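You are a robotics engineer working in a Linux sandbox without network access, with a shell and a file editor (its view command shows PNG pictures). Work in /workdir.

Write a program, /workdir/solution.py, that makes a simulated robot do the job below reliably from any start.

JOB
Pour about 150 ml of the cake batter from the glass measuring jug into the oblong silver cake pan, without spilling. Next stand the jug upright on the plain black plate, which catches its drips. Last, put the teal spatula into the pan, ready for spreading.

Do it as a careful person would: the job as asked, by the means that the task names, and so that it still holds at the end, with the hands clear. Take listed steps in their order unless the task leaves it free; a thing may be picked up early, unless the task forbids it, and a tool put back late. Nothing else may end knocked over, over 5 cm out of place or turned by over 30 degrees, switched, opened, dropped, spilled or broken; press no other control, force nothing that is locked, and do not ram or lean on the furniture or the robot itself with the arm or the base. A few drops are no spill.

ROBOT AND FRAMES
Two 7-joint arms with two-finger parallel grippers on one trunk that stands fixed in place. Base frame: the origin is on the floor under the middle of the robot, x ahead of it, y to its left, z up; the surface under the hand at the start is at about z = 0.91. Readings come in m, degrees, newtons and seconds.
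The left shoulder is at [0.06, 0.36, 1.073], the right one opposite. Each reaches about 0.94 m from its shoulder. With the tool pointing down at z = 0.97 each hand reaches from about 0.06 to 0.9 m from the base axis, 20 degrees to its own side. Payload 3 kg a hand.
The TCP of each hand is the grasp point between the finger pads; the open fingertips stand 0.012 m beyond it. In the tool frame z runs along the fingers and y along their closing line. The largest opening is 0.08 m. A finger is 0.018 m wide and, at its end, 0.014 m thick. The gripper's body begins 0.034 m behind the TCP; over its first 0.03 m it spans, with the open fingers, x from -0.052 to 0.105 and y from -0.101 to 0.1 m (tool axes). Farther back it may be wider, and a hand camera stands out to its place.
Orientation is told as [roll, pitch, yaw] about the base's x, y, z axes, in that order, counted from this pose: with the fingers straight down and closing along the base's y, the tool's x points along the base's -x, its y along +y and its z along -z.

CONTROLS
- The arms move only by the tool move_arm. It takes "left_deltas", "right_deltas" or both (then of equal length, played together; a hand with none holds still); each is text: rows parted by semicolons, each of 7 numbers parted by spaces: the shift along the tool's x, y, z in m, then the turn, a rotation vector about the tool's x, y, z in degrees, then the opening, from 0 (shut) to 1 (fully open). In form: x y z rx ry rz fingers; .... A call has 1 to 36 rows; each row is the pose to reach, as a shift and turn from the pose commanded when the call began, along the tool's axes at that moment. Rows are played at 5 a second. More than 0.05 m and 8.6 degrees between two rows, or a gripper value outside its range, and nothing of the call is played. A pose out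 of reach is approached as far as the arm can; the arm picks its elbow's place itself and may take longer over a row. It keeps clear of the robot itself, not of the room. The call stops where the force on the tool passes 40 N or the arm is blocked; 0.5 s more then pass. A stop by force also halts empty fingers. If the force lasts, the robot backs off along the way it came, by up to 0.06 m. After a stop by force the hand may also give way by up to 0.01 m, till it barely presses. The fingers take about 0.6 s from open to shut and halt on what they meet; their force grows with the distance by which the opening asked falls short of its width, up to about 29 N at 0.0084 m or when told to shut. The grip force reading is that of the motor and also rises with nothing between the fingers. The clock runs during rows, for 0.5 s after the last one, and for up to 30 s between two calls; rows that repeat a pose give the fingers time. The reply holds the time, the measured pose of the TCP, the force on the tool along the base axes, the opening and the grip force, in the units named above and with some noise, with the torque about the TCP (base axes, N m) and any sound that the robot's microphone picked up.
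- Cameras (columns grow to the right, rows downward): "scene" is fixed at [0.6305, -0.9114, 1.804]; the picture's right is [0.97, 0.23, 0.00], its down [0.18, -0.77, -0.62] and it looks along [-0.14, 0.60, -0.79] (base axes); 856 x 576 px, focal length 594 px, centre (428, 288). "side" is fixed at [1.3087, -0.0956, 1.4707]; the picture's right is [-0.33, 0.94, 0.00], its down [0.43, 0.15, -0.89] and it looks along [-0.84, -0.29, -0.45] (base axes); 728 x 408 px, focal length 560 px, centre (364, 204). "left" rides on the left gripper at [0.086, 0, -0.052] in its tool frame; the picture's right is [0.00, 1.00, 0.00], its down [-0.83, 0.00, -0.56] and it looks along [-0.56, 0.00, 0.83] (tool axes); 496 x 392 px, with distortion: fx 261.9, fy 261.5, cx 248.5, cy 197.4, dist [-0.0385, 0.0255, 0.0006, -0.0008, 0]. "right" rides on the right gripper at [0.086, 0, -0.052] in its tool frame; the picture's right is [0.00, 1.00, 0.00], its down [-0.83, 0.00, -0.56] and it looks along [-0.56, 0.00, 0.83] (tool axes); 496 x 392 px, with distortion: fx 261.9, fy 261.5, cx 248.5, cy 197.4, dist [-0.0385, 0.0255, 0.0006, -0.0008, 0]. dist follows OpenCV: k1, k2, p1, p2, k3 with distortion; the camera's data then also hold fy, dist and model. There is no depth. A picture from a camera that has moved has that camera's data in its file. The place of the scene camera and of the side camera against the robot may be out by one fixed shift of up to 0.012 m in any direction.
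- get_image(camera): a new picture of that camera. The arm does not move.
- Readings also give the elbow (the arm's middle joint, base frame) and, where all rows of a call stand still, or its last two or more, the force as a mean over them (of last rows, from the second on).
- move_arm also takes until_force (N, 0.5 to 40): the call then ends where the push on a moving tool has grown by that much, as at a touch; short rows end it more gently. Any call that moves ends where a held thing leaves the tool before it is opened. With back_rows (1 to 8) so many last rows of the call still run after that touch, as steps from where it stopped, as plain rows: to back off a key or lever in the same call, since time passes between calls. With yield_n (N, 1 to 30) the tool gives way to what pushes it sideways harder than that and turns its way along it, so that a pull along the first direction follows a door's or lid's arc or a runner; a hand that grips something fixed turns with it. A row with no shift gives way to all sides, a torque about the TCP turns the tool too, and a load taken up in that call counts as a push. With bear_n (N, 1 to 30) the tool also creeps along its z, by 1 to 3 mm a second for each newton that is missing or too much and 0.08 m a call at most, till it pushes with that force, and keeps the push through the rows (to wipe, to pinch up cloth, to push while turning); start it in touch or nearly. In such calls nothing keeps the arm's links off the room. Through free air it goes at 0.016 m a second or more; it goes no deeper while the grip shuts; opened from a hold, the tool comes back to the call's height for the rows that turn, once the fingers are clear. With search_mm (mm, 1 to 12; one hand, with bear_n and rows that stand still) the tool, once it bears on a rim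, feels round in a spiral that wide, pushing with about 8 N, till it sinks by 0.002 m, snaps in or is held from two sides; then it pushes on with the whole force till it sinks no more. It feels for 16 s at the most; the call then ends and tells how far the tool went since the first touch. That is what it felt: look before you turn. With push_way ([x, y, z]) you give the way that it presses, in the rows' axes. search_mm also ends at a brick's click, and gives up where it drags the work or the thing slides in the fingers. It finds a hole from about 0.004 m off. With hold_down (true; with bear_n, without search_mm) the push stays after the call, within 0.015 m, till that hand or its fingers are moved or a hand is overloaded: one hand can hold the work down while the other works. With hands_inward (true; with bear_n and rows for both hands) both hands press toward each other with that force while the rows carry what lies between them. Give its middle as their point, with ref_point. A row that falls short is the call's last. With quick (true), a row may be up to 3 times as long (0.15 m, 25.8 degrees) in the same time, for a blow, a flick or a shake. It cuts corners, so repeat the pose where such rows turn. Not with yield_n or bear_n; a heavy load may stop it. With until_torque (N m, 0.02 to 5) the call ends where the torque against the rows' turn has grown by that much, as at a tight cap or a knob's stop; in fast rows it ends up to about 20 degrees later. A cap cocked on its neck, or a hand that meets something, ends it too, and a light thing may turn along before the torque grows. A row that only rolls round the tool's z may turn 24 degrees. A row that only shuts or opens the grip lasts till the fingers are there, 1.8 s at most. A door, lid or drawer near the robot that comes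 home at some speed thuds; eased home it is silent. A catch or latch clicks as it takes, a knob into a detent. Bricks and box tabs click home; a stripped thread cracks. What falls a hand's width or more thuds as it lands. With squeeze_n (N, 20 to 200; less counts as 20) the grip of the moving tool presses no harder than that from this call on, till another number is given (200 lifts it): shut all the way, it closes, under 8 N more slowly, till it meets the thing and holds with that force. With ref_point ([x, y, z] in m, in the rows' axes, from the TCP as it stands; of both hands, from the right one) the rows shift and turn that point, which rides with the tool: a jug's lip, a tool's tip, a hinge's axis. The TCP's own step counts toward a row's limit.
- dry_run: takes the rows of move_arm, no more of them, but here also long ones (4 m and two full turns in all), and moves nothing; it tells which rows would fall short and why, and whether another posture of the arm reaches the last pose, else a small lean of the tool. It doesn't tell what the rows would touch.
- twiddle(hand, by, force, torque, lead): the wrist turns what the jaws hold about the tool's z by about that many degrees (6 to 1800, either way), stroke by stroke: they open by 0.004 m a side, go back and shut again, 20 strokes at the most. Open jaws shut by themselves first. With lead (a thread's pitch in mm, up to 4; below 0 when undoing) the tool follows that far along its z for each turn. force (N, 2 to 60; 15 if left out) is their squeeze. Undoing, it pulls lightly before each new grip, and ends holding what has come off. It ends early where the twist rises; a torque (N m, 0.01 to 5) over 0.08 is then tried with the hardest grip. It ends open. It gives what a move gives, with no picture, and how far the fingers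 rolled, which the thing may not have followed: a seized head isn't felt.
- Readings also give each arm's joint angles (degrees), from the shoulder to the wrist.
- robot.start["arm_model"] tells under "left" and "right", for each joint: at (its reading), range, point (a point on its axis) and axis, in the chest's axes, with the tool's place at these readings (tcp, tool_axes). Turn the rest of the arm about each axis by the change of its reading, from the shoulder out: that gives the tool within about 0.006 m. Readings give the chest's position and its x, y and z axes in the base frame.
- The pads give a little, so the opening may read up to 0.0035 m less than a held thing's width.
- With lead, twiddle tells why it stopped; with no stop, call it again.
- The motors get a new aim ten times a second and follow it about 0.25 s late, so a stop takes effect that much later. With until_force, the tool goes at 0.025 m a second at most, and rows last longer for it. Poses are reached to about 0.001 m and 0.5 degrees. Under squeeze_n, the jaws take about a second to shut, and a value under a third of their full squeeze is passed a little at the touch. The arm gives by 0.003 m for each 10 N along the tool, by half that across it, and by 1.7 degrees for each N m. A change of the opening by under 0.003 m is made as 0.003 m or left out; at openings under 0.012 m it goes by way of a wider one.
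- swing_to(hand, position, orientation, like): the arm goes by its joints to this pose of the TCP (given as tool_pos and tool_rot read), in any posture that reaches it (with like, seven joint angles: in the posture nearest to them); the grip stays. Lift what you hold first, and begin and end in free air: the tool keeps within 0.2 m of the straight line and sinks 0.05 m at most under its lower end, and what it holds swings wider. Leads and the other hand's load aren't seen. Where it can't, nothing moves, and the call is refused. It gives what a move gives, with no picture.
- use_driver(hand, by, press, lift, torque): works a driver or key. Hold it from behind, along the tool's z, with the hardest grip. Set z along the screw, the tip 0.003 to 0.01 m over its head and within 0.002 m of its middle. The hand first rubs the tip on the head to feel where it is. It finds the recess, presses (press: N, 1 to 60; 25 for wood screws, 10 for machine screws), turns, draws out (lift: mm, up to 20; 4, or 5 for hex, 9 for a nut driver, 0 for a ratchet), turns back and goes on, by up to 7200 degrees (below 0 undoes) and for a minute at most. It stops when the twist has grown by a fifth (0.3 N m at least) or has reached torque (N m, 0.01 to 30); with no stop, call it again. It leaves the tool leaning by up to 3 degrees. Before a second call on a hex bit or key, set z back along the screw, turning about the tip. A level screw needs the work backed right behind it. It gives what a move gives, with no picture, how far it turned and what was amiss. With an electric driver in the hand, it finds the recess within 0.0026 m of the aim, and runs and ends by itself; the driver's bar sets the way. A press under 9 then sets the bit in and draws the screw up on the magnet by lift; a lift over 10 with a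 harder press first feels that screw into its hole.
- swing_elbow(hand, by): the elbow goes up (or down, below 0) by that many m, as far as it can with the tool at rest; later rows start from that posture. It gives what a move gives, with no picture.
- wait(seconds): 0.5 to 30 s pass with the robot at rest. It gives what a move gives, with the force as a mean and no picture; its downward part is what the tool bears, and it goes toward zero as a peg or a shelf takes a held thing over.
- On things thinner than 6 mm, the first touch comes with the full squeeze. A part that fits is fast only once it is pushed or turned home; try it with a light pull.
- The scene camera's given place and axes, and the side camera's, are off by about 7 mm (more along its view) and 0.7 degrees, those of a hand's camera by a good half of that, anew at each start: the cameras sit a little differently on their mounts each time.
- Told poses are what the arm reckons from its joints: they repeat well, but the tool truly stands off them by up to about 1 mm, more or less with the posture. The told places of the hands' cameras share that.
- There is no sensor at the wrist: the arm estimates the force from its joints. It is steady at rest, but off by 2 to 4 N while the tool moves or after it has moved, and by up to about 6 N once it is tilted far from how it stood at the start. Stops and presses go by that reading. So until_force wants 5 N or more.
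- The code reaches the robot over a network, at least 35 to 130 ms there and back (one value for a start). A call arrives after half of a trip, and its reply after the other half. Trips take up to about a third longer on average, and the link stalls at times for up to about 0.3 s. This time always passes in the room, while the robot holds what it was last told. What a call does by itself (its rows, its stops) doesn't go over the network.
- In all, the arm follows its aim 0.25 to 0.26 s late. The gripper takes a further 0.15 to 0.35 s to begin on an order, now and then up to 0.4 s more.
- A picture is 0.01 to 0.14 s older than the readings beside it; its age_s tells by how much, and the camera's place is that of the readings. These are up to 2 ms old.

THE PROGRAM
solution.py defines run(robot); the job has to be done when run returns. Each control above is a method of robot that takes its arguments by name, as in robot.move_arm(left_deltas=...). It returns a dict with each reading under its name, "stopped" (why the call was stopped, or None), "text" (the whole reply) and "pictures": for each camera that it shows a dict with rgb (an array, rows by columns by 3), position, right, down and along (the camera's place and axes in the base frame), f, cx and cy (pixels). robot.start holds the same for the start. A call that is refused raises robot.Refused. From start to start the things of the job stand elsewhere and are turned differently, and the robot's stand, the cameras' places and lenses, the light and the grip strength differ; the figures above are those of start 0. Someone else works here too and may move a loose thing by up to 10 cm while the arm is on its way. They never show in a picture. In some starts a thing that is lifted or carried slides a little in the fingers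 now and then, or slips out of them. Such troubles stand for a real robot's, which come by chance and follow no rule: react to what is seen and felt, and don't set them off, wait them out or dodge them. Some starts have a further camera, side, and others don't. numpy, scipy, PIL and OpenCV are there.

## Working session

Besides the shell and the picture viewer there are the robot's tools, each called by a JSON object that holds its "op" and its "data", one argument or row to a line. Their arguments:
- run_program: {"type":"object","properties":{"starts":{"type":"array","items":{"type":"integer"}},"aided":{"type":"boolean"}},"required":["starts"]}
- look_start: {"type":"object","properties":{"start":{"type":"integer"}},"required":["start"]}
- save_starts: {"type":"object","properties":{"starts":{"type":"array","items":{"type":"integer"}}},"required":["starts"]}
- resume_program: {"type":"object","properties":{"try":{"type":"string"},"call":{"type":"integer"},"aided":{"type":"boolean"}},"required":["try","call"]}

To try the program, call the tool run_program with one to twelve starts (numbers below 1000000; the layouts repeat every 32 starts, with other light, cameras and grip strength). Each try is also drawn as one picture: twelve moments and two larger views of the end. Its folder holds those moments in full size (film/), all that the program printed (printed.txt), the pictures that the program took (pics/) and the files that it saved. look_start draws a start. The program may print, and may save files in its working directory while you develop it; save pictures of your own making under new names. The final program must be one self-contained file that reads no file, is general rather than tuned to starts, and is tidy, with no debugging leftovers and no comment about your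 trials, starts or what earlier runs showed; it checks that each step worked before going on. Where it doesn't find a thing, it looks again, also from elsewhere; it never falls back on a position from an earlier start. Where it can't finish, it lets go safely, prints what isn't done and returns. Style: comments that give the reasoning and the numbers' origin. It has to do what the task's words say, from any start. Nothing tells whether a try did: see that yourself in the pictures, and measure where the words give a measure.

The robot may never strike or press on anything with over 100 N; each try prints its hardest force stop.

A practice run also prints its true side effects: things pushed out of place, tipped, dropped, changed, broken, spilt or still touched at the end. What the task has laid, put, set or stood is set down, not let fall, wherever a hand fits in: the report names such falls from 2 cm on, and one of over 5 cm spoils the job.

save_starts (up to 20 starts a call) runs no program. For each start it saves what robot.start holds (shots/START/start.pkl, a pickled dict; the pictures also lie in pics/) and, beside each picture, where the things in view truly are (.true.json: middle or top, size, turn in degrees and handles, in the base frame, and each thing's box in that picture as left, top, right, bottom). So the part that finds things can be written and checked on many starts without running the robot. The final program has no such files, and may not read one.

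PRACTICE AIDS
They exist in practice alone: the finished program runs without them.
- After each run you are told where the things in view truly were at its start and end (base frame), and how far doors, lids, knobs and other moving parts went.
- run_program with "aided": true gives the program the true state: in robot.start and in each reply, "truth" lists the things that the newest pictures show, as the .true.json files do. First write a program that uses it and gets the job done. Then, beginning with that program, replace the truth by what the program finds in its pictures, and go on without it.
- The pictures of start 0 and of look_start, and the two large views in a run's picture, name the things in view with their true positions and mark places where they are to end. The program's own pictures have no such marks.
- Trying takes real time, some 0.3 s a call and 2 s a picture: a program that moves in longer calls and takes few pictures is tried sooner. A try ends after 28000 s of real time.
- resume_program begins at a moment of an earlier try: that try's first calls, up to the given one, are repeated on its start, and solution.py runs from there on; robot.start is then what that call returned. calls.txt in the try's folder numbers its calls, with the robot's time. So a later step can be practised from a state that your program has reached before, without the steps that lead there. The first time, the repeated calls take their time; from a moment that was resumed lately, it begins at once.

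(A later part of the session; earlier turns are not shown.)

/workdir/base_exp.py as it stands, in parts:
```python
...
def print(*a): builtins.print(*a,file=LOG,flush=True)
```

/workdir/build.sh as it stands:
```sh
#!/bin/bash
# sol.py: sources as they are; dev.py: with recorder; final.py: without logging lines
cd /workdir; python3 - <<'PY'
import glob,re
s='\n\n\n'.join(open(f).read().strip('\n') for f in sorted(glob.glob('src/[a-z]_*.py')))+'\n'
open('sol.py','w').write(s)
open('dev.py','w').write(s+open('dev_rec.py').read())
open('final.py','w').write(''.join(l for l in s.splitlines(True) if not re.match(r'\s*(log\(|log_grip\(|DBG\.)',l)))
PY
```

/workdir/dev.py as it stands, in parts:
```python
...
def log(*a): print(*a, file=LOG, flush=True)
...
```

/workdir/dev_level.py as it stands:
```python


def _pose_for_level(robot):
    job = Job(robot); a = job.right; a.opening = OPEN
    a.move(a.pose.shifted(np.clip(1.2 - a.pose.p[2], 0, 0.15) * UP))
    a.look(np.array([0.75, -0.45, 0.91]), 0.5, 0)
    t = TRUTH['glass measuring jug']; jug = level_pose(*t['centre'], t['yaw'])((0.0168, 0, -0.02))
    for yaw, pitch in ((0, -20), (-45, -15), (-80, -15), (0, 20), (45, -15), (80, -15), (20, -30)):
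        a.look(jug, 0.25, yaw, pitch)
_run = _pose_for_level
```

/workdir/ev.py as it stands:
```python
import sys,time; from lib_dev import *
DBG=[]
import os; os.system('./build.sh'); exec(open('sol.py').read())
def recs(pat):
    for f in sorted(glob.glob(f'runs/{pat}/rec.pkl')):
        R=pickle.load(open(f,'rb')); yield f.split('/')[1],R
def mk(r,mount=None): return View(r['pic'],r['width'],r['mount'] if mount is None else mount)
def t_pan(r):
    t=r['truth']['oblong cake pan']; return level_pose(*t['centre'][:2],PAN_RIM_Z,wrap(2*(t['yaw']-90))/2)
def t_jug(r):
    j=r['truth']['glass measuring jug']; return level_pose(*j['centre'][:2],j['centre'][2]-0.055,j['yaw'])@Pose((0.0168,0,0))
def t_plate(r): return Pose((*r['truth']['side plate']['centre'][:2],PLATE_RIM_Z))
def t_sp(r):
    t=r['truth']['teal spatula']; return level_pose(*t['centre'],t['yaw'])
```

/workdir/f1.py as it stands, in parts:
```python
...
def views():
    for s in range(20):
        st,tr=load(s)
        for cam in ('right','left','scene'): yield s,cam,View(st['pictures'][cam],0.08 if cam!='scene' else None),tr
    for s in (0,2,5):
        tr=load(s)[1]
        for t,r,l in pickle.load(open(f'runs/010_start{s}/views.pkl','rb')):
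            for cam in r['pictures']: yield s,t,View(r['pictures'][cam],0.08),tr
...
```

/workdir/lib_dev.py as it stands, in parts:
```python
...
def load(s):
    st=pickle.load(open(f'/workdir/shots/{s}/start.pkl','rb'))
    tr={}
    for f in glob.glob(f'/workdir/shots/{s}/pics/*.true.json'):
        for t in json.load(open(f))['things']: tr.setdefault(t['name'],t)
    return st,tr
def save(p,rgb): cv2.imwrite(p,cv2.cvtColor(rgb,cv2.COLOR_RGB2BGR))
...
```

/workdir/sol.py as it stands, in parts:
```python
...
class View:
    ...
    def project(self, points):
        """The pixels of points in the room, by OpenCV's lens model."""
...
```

View /workdir/pics/v.png

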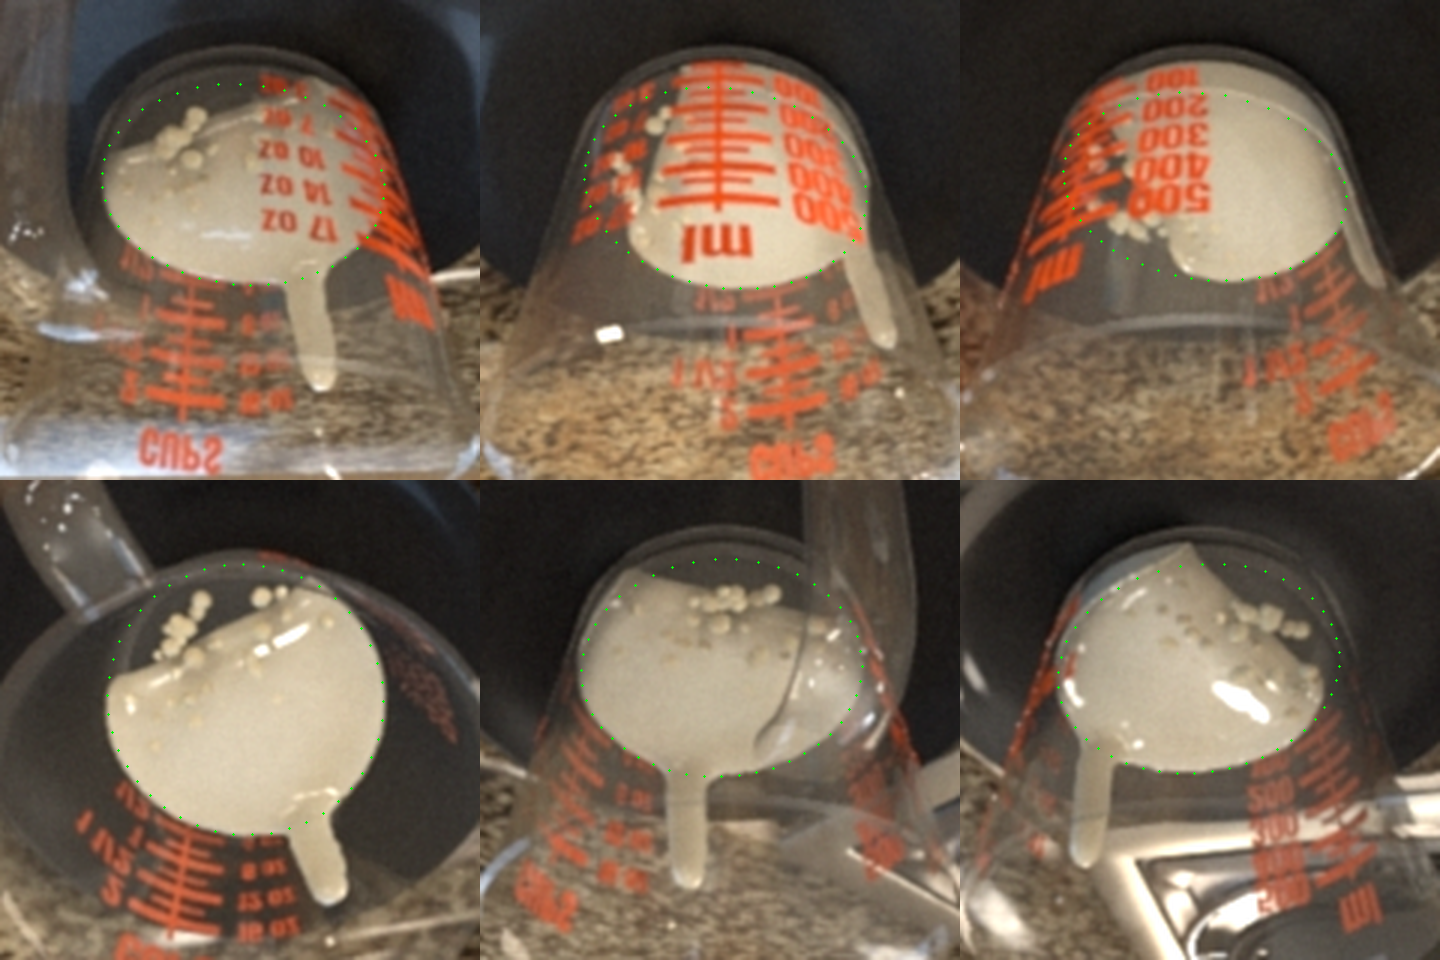

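```bash
cd /workdir && python3 - <<'EOF'
import glob,re,numpy as np
for f in sorted(glob.glob('runs/0[12][0-9]*/log.txt')):
    t=open(f).read(); m=re.findall(r'match \S+ V (\d+)',t); P=np.array([[float(x) for x in g] for g in re.findall(r'puddle t (\S+) tilt (\S+) V (\S+) share (\S+)',t)])
    if not m or len(P)<10: continue
    V0=float(m[-1]); G=P[(P[:,3]>0.6)&(P[:,1]>40)]
    if len(G)<8: continue
    rem=V0-G[:,2]; fl=np.gradient(G[:,2],G[:,0])
    at=lambda r,a: np.interp(-r,-rem,a)
    print(f.split('/')[1],'V0 %.0f t0 %.0f first %.0f | rem180: tilt %.1f flow %.1f | rem140: tilt %.1f flow %.1f | max %.1f  end %.0f after %.1f'%(V0,G[0,0],G[0,1],at(180,G[:,1]),at(180,fl),at(140,G[:,1]),at(140,fl),G[:,1].max(),P[-1,2],P[-1,2]-G[-1,2]))
EOF
```

```text
022_start18 V0 236 t0 58 first 55 | rem180: tilt 60.1 flow 5.3 | rem140: tilt 66.5 flow 8.7 | max 69.7  end 153 after 5.0
022_start5 V0 235 t0 56 first 55 | rem180: tilt 62.0 flow 7.0 | rem140: tilt 66.3 flow 6.3 | max 70.7  end 150 after 4.3
023_start46 V0 242 t0 57 first 55 | rem180: tilt 60.9 flow 6.6 | rem140: tilt 65.2 flow 7.5 | max 68.2  end 150 after 5.2
023_start47 V0 237 t0 65 first 55 | rem180: tilt 62.1 flow 7.7 | rem140: tilt 65.8 flow 6.5 | max 70.0  end 153 after 5.1
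023_start48 V0 224 t0 58 first 57 | rem180: tilt 59.3 flow 7.4 | rem140: tilt 66.8 flow 10.5 | max 71.0  end 149 after 3.1
023_start49 V0 113 t0 71 first 57 | rem180: tilt 57.0 flow 9.6 | rem140: tilt 57.0 flow 9.6 | max 68.2  end 150 after 3.5
023_start51 V0 269 t0 64 first 53 | rem180: tilt 63.0 flow 11.8 | rem140: tilt 63.3 flow 3.5 | max 66.6  end 151 after 4.1
025_start34 V0 264 t0 70 first 55 | rem180: tilt 65.0 flow 11.2 | rem140: tilt 66.7 flow 3.8 | max 68.4  end 149 after 4.2
025_start36 V0 223 t0 62 first 57 | rem180: tilt 60.8 flow 11.0 | rem140: tilt 67.5 flow 8.5 | max 71.5  end 151 after 3.3
025_start39 V0 235 t0 57 first 57 | rem180: tilt 60.4 flow 4.7 | rem140: tilt 66.8 flow 9.3 | max 71.3  end 154 after 5.7
025_start40 V0 226 t0 76 first 57 | rem180: tilt 61.3 flow 6.8 | rem140: tilt 66.7 flow 7.8 | max 72.1  end 151 after 6.0
025_start41 V0 232 t0 62 first 55 | rem180: tilt 59.2 flow 5.3 | rem140: tilt 65.6 flow 9.6 | max 69.0  end 152 after 4.3
025_start43 V0 301 t0 217 first 61 | rem180: tilt 81.7 flow 6.3 | rem140: tilt 80.1 flow 4.4 | max 81.8  end 157 after 10.9
025_start44 V0 266 t0 58 first 53 | rem180: tilt 62.4 flow 12.1 | rem140: tilt 63.4 flow 3.9 | max 66.0  end 151 after 4.9
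025_start49 V0 254 t0 72 first 55 | rem180: tilt 62.9 flow 9.9 | rem140: tilt 66.2 flow 6.0 | max 67.4  end 154 after 4.9
026_start33 V0 230 t0 59 first 57 | rem180: tilt 60.1 flow 4.8 | rem140: tilt 67.0 flow 8.8 | max 70.5  end 149 after 3.6
026_start35 V0 235 t0 54 first 55 | rem180: tilt 60.3 flow 5.4 | rem140: tilt 65.1 flow 8.6 | max 71.0  end 152 after 5.3
026_start38 V0 272 t0 64 first 53 | rem180: tilt 62.7 flow 6.8 | rem140: tilt 66.5 flow 6.8 | max 67.3  end 149 after 6.2
026_start42 V0 243 t0 62 first 55 | rem180: tilt 63.0 flow 7.6 | rem140: tilt 66.9 flow 6.5 | max 70.2  end 152 after 5.2
026_start45 V0 217 t0 63 first 57 | rem180: tilt 61.0 flow 9.2 | rem140: tilt 66.7 flow 9.6 | max 72.0  end 149 after 4.8
```

```bash
cd /workdir && grep -n "^jug\|TROUB\|^pan\|set down" runs/025_start43/log.txt | cut -c1-150; grep -h "puddle" runs/020_start11/log.txt | sed -n '5,40p' | cut -c1-60 | awk 'NR%3==1'; grep -h "^jug" runs/020_start11/log.txt; python3 - <<'EOF'
import pickle,numpy as np
from PIL import Image
import sys; sys.argv=['x']
exec(open('ev.py').read())
R=pickle.load(open('runs/025_start43/rec.pkl','rb'))
idx=[i for i,r in enumerate(R) if 'measure_jug' in r['tag'] and 'search' not in r['tag']]
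ims=[]
for i in idx:
    v=mk(R[i]); c=v.project(t_jug(R[i])((0,0,0.04))).astype(int); H=70
    ims.append(R[i]['pic']['rgb'][c[1]-H:c[1]+H,c[0]-H:c[0]+H]); print(R[i]['time'],end=' ')
im=np.vstack([np.hstack(ims[k:k+4]) for k in range(0,len(ims),4)])
Image.fromarray(im).resize((im.shape[1]*5//2,im.shape[0]*5//2),Image.LANCZOS).save('pics/v.png')
EOF
```

```text
1:pan [-3.2 -2.6 yaw 0.8] plate [1.1 -3.3 yaw 0.0]
2:jug [0.7 1.1 yaw -0.2] match 0.59 V 263 misfit 0.16 [ 2.1  0.9 -0.8 -0.6  3.8 10.9]
10:TROUBLE 51.1 the jug has slid too far in the fingers
16:set down jug [-0.2  0.7  0.7] 0.2 [-0.9, -1.3, -6.9]
17:pan [-0.3 1.0 yaw 0.5] plate [-0.2 -1.0 yaw 0.0]
18:jug [0.6 1.1 yaw -0.4] match 0.55 V 269 misfit 0.17 [ 1.6  1.2 -2.8 -0.4  5.2  9. ]
25:TROUBLE 129.8 the jug has slid too far in the fingers
30:set down jug [ 1.   0.1 17.6] 0.7 [-1.4, -0.8, -3.6]
31:pan [-0.7 1.6 yaw 0.2] plate [1.9 -2.8 yaw 0.0]
32:jug [-0.0 0.6 yaw -0.2] match 0.60 V 301 misfit 0.17 [ 2.6  0.9 -1.8 -0.7  2.2 12.9]
83:set down jug [0.1 1.  0.5] 0.4 [-1.2, -0.6, -4.5]
86:pan [0.0 1.0 yaw -0.2] right camera V 156.2
94:set down spatula [ 0.3 -0.8  3. ] 0.2 [-0.8, -0.5, 0.5]
95:pan [-0.0 1.2 yaw -0.3] right camera V 194.6
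11.6 14.5 17.2 20.1 95.4 98.3 101.0 103.9 161.5 164.3 167.0 169.9 
```

View /workdir/pics/v.png

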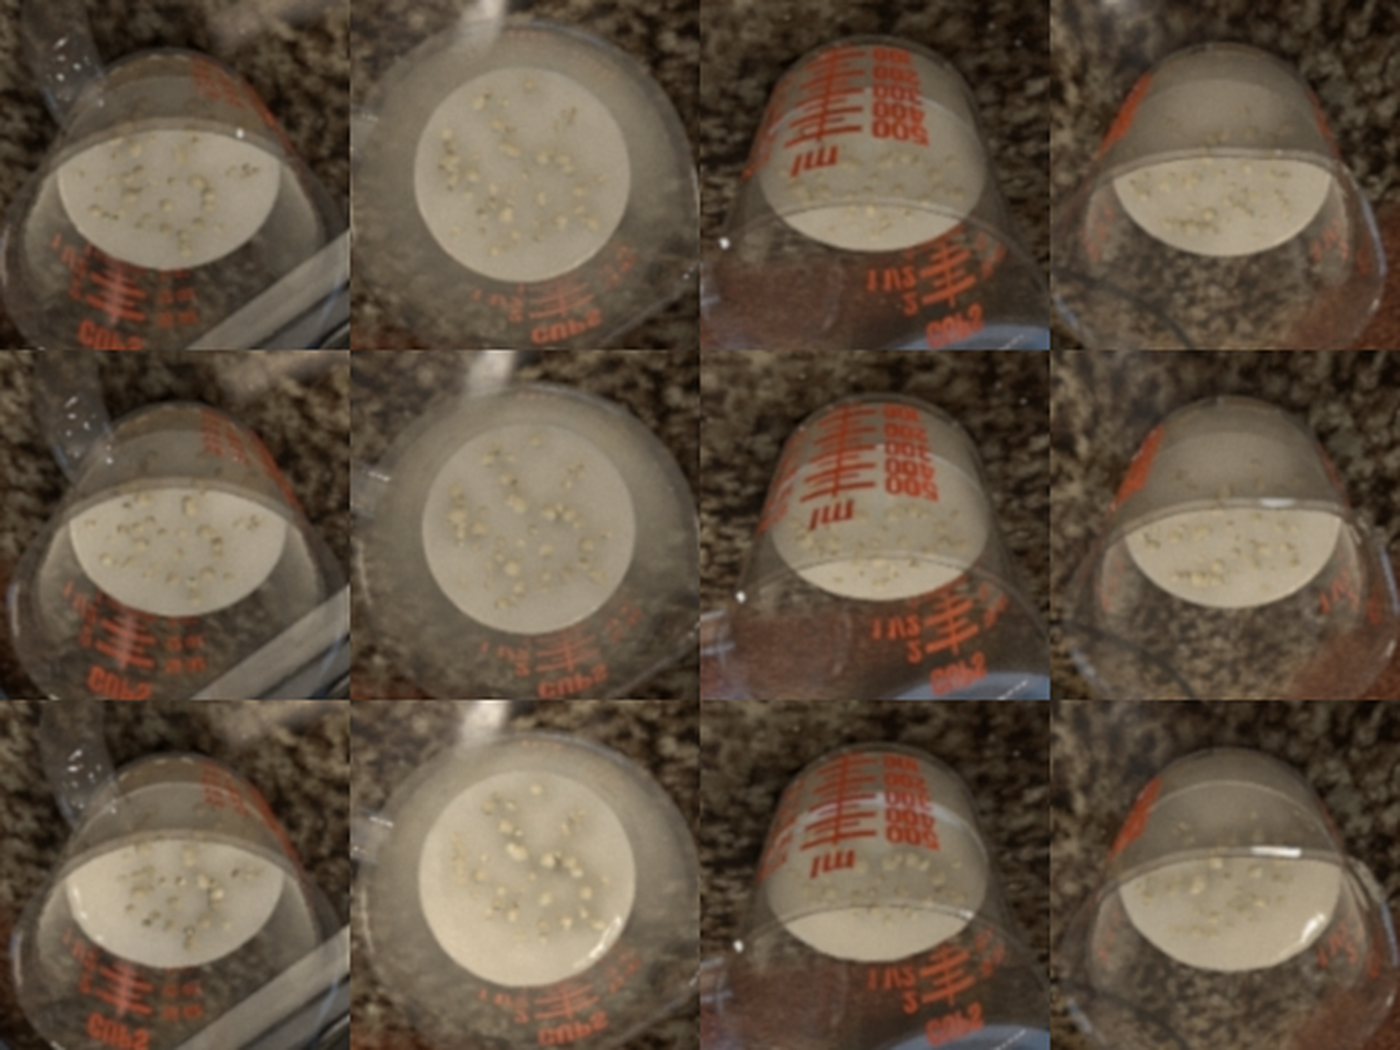

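```bash
cd /workdir && python3 - <<'EOF'
import pickle,numpy as np
from PIL import Image, ImageDraw
R=pickle.load(open('runs/025_start43/rec.pkl','rb'))
ims=[]
for r in R:
    if 'grip' in r and 120<r['time']<200:
        im=Image.fromarray(r['pic']['rgb']).crop((100,20,400,320)); ImageDraw.Draw(im).text((4,4),'43 t=%.0f'%r['time'],fill='lime'); ims.append(np.array(im))
ims=ims[:10]
v=pickle.load(open('runs/007_start1/views.pkl','rb'))
for th in (54,58,61,64,69):
    t,r,l=[x for x in v if x[0]=='look%d'%th][2]
    im=Image.fromarray(r['pictures']['right']['rgb']).crop((100,20,400,320)); ImageDraw.Draw(im).text((4,4),'007 t=%.0f'%l['time'],fill='lime'); ims.append(np.array(im))
while len(ims)%5: ims.append(ims[0]*0)
Image.fromarray(np.vstack([np.hstack(ims[k:k+5]) for k in range(0,len(ims),5)])).save('pics/v.png')
EOF
```

```text
(no output)
```

View /workdir/pics/v.png

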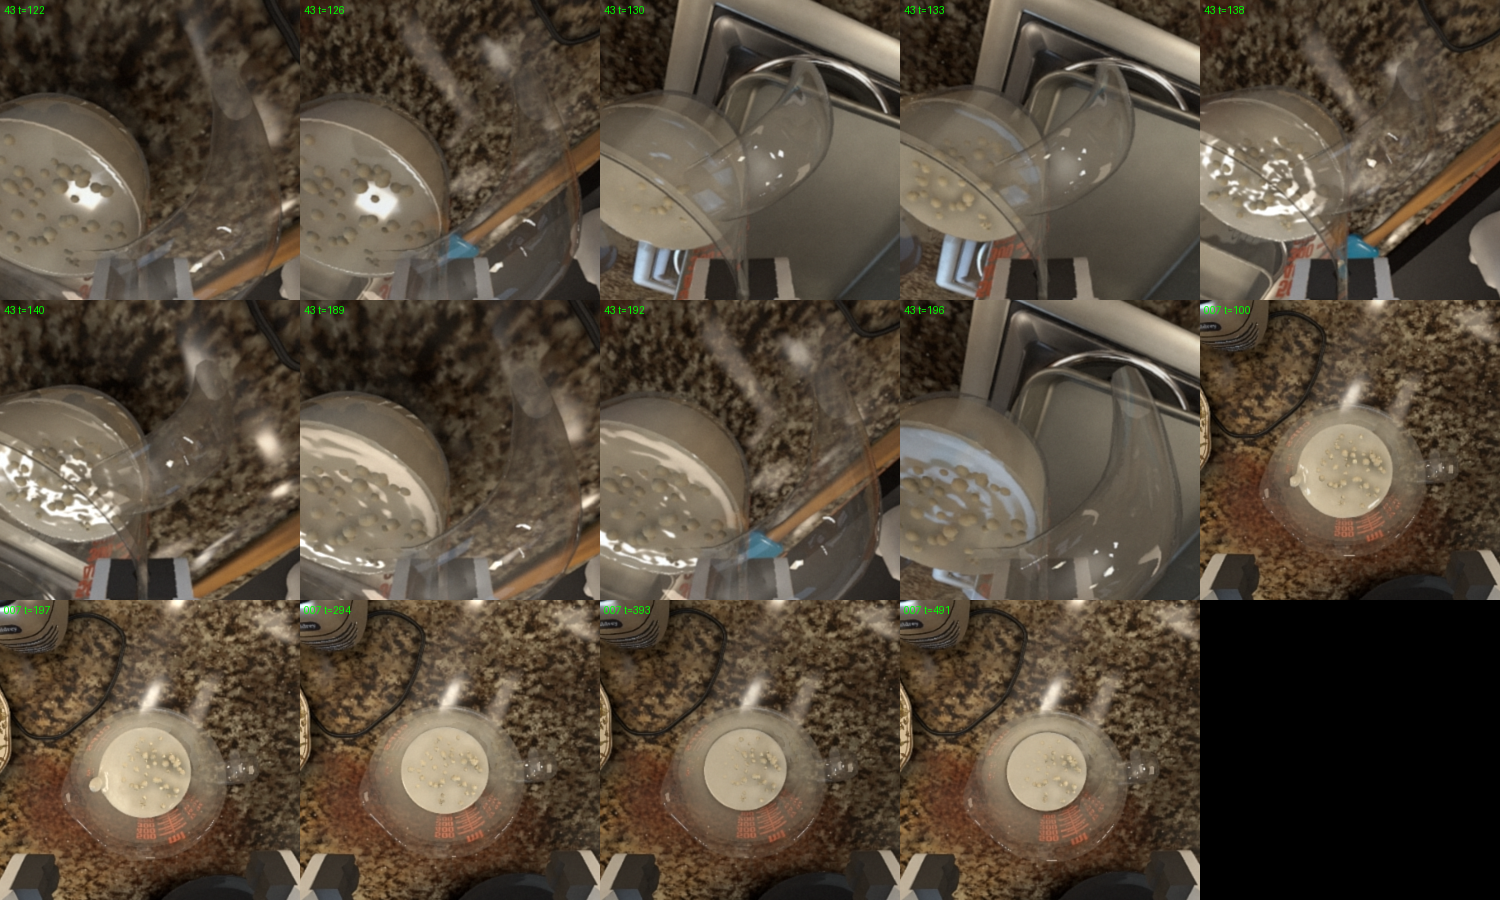

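```bash
cd /workdir && sed -i '/a.move(a.pose.shifted/d' dev_level.py && cat dev.py dev_level.py > solution.py
```

```text
(no output)
```

{"op": "resume_program", "data": {
  "try": "026_start38",
  "call": 115,
  "aided": true
}}

```text
start 38: the program ran to its end; ended at 136 s after 26 calls; force stops 0; side effects: none; picture: runs/029_start38/film.png
truly, at the start (base frame, m): glass measuring jug middle [0.537, -0.442, 0.965], turned 105.0 degrees; oblong cake pan middle [0.615, -0.132, 0.953], turned 93.0 degrees; side plate middle [0.809, -0.454, 0.92], turned 124.0 degrees; teal spatula middle [0.367, -0.395, 0.915], turned 89.0 degrees; hand mixer speed slider middle [0.405, -0.643, 1.065], slid to 0.0 (shut 0.0, open 0.012); beater eject button middle [0.374, -0.645, 1.064], slid to -0.0 (shut 0.0, open 0.004); hand mixer middle [0.37, -0.654, 0.985], turned 94.0 degrees; measuring spoon middle [0.466, -0.729, 0.929], turned -65.0 degrees
truly, at the end (base frame, m): glass measuring jug middle [0.795, -0.464, 0.971], turned 29.0 degrees; oblong cake pan middle [0.615, -0.132, 0.953], turned 93.0 degrees; side plate middle [0.809, -0.454, 0.92], turned 124.0 degrees; teal spatula middle [0.367, -0.395, 0.915], turned 89.0 degrees; white glass mixing bowl middle [0.99, -0.75, 0.976], turned 90.0 degrees; steel mixer bowl middle [0.682, -0.816, 1.029], turned 109.0 degrees; clear bowl cover middle [0.69, -0.841, 1.142], turned 90.0 degrees; large measuring cup middle [0.573, -0.753, 0.942], turned 60.0 degrees; leaf-patterned plate middle [0.536, -0.772, 0.922], turned 100.0 degrees; stand mixer whisk middle [0.69, -0.847, 1.314], turned to 0.0 degrees (shut 0.0, open 360.0); measuring spoon middle [0.466, -0.729, 0.929], turned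 -65.0 degrees; far left burner knob middle [0.485, 0.369, 0.926], turned to 0.0 degrees (shut 0.0, open 200.0); steel beater middle [0.49, -0.792, 0.946], turned 94.0 degrees; far right burner knob middle [0.583, 0.369, 0.926], turned to 0.0 degrees (shut 0.0, open 200.0); ornate teaspoon middle [0.455, -0.791, 0.931], turned -25.0 degrees
truly, parts that move: hand mixer speed slider slides from 0 (shut) to 12 (open) mm: 0 at the start, 0 to 0 on the way, 0 at the end; beater eject button slides from 0 (shut) to 4 (open) mm: -0 at the start, -0 to -0 on the way, -0 at the end; far left burner knob turns from 0 (shut) to 200 (open) degrees: 0 at the start, 0 to 0 on the way, 0 at the end; stand mixer whisk turns from 0 (shut) to 360 (open) degrees: 0 at the start, 0 to 0 on the way, 0 at the end; far right burner knob turns from 0 (shut) to 200 (open) degrees: 0 at the start, 0 to 0 on the way, 0 at the end
```

{"op": "resume_program", "data": {
  "try": "026_start45",
  "call": 116,
  "aided": true
}}

```text
start 45: the program ran to its end; ended at 139 s after 26 calls; force stops 0; side effects: none; picture: runs/030_start45/film.png
truly, at the start (base frame, m): glass measuring jug middle [0.515, -0.483, 0.965], turned 15.0 degrees; oblong cake pan middle [0.615, -0.132, 0.953], turned 93.0 degrees; side plate middle [0.782, -0.42, 0.92], turned -167.0 degrees; teal spatula middle [0.367, -0.395, 0.915], turned 89.0 degrees; beater eject button middle [0.374, -0.645, 1.064], slid to -0.0 (shut 0.0, open 0.004); hand mixer speed slider middle [0.405, -0.643, 1.065], slid to 0.0 (shut 0.0, open 0.012); hand mixer middle [0.37, -0.654, 0.985], turned 94.0 degrees; measuring spoon middle [0.466, -0.729, 0.929], turned -65.0 degrees
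truly, at the end (base frame, m): glass measuring jug middle [0.767, -0.429, 0.971], turned 29.0 degrees; oblong cake pan middle [0.615, -0.132, 0.953], turned 93.0 degrees; side plate middle [0.782, -0.42, 0.92], turned -167.0 degrees; teal spatula middle [0.367, -0.395, 0.915], turned 89.0 degrees; steel mixer bowl middle [0.682, -0.816, 1.029], turned 109.0 degrees; clear bowl cover middle [0.69, -0.841, 1.142], turned 90.0 degrees; white glass mixing bowl middle [0.99, -0.75, 0.976], turned 90.0 degrees; large measuring cup middle [0.573, -0.753, 0.942], turned 60.0 degrees; hand mixer speed slider middle [0.405, -0.643, 1.065], slid to 0.0 (shut 0.0, open 0.012); leaf-patterned plate middle [0.536, -0.772, 0.922], turned 100.0 degrees; measuring spoon middle [0.466, -0.729, 0.929], turned -65.0 degrees; far left burner knob middle [0.485, 0.369, 0.926], turned to 0.0 degrees (shut 0.0, open 200.0); stand mixer whisk middle [0.69, -0.847, 1.314], turned to 0.0 degrees (shut 0.0, open 360.0); beater eject button middle [0.374, -0.645, 1.064], slid to -0.0 (shut 0.0, open 0.004); top peninsula drawer middle [0.567, -0.285, 0.777], slid to 0.0 (shut 0.0, open 0.475); hand mixer middle [0.37, -0.654, 0.985], turned 94.0 degrees
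truly, parts that move: beater eject button slides from 0 (shut) to 4 (open) mm: -0 at the start, -0 to -0 on the way, -0 at the end; hand mixer speed slider slides from 0 (shut) to 12 (open) mm: 0 at the start, 0 to 0 on the way, 0 at the end; far left burner knob turns from 0 (shut) to 200 (open) degrees: 0 at the start, 0 to 0 on the way, 0 at the end; far right burner knob turns from 0 (shut) to 200 (open) degrees: 0 at the start, 0 to 0 on the way, 0 at the end; top peninsula drawer slides from 0 (shut) to 475 (open) mm: 0 at the start, 0 to 0 on the way, 0 at the end; oven temperature dial turns from 0 (shut) to 260 (open) degrees: 0 at the start, 0 to 0 on the way, 0 at the end; second peninsula drawer slides from 0 (shut) to 475 (open) mm: 0 at the start, 0 to 0 on the way, 0 at the end; stand mixer whisk turns from 0 (shut) to 360 (open) degrees: 0 at the start, 0 to 0 on the way, 0 at the end
```

```bash
cd /workdir && cp final.py solution.py; python3 q17.py 026_start45 030_start45; python3 q17.py 026_start38 029_start38
```

```text
before d 36.6 slope 0.02 q 0.98 V 211 [ 0.00094598  0.00073231  0.00058473 -0.27865826]
after d 14.2 slope 0.11 q 1.00 V 58 [ 0.00132503  0.00074242  0.00102905 -0.39218786] 0.6848905030811683 poured 153
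before d 43.2 slope 0.00 q 0.98 V 260 [-0.00032752  0.00102761  0.00131558  0.09305101]
after d 20.6 slope 0.11 q 0.98 V 100 [ 0.00081724  0.00081354  0.00220531 -0.25282316] 0.5047160309297131 poured 160
```

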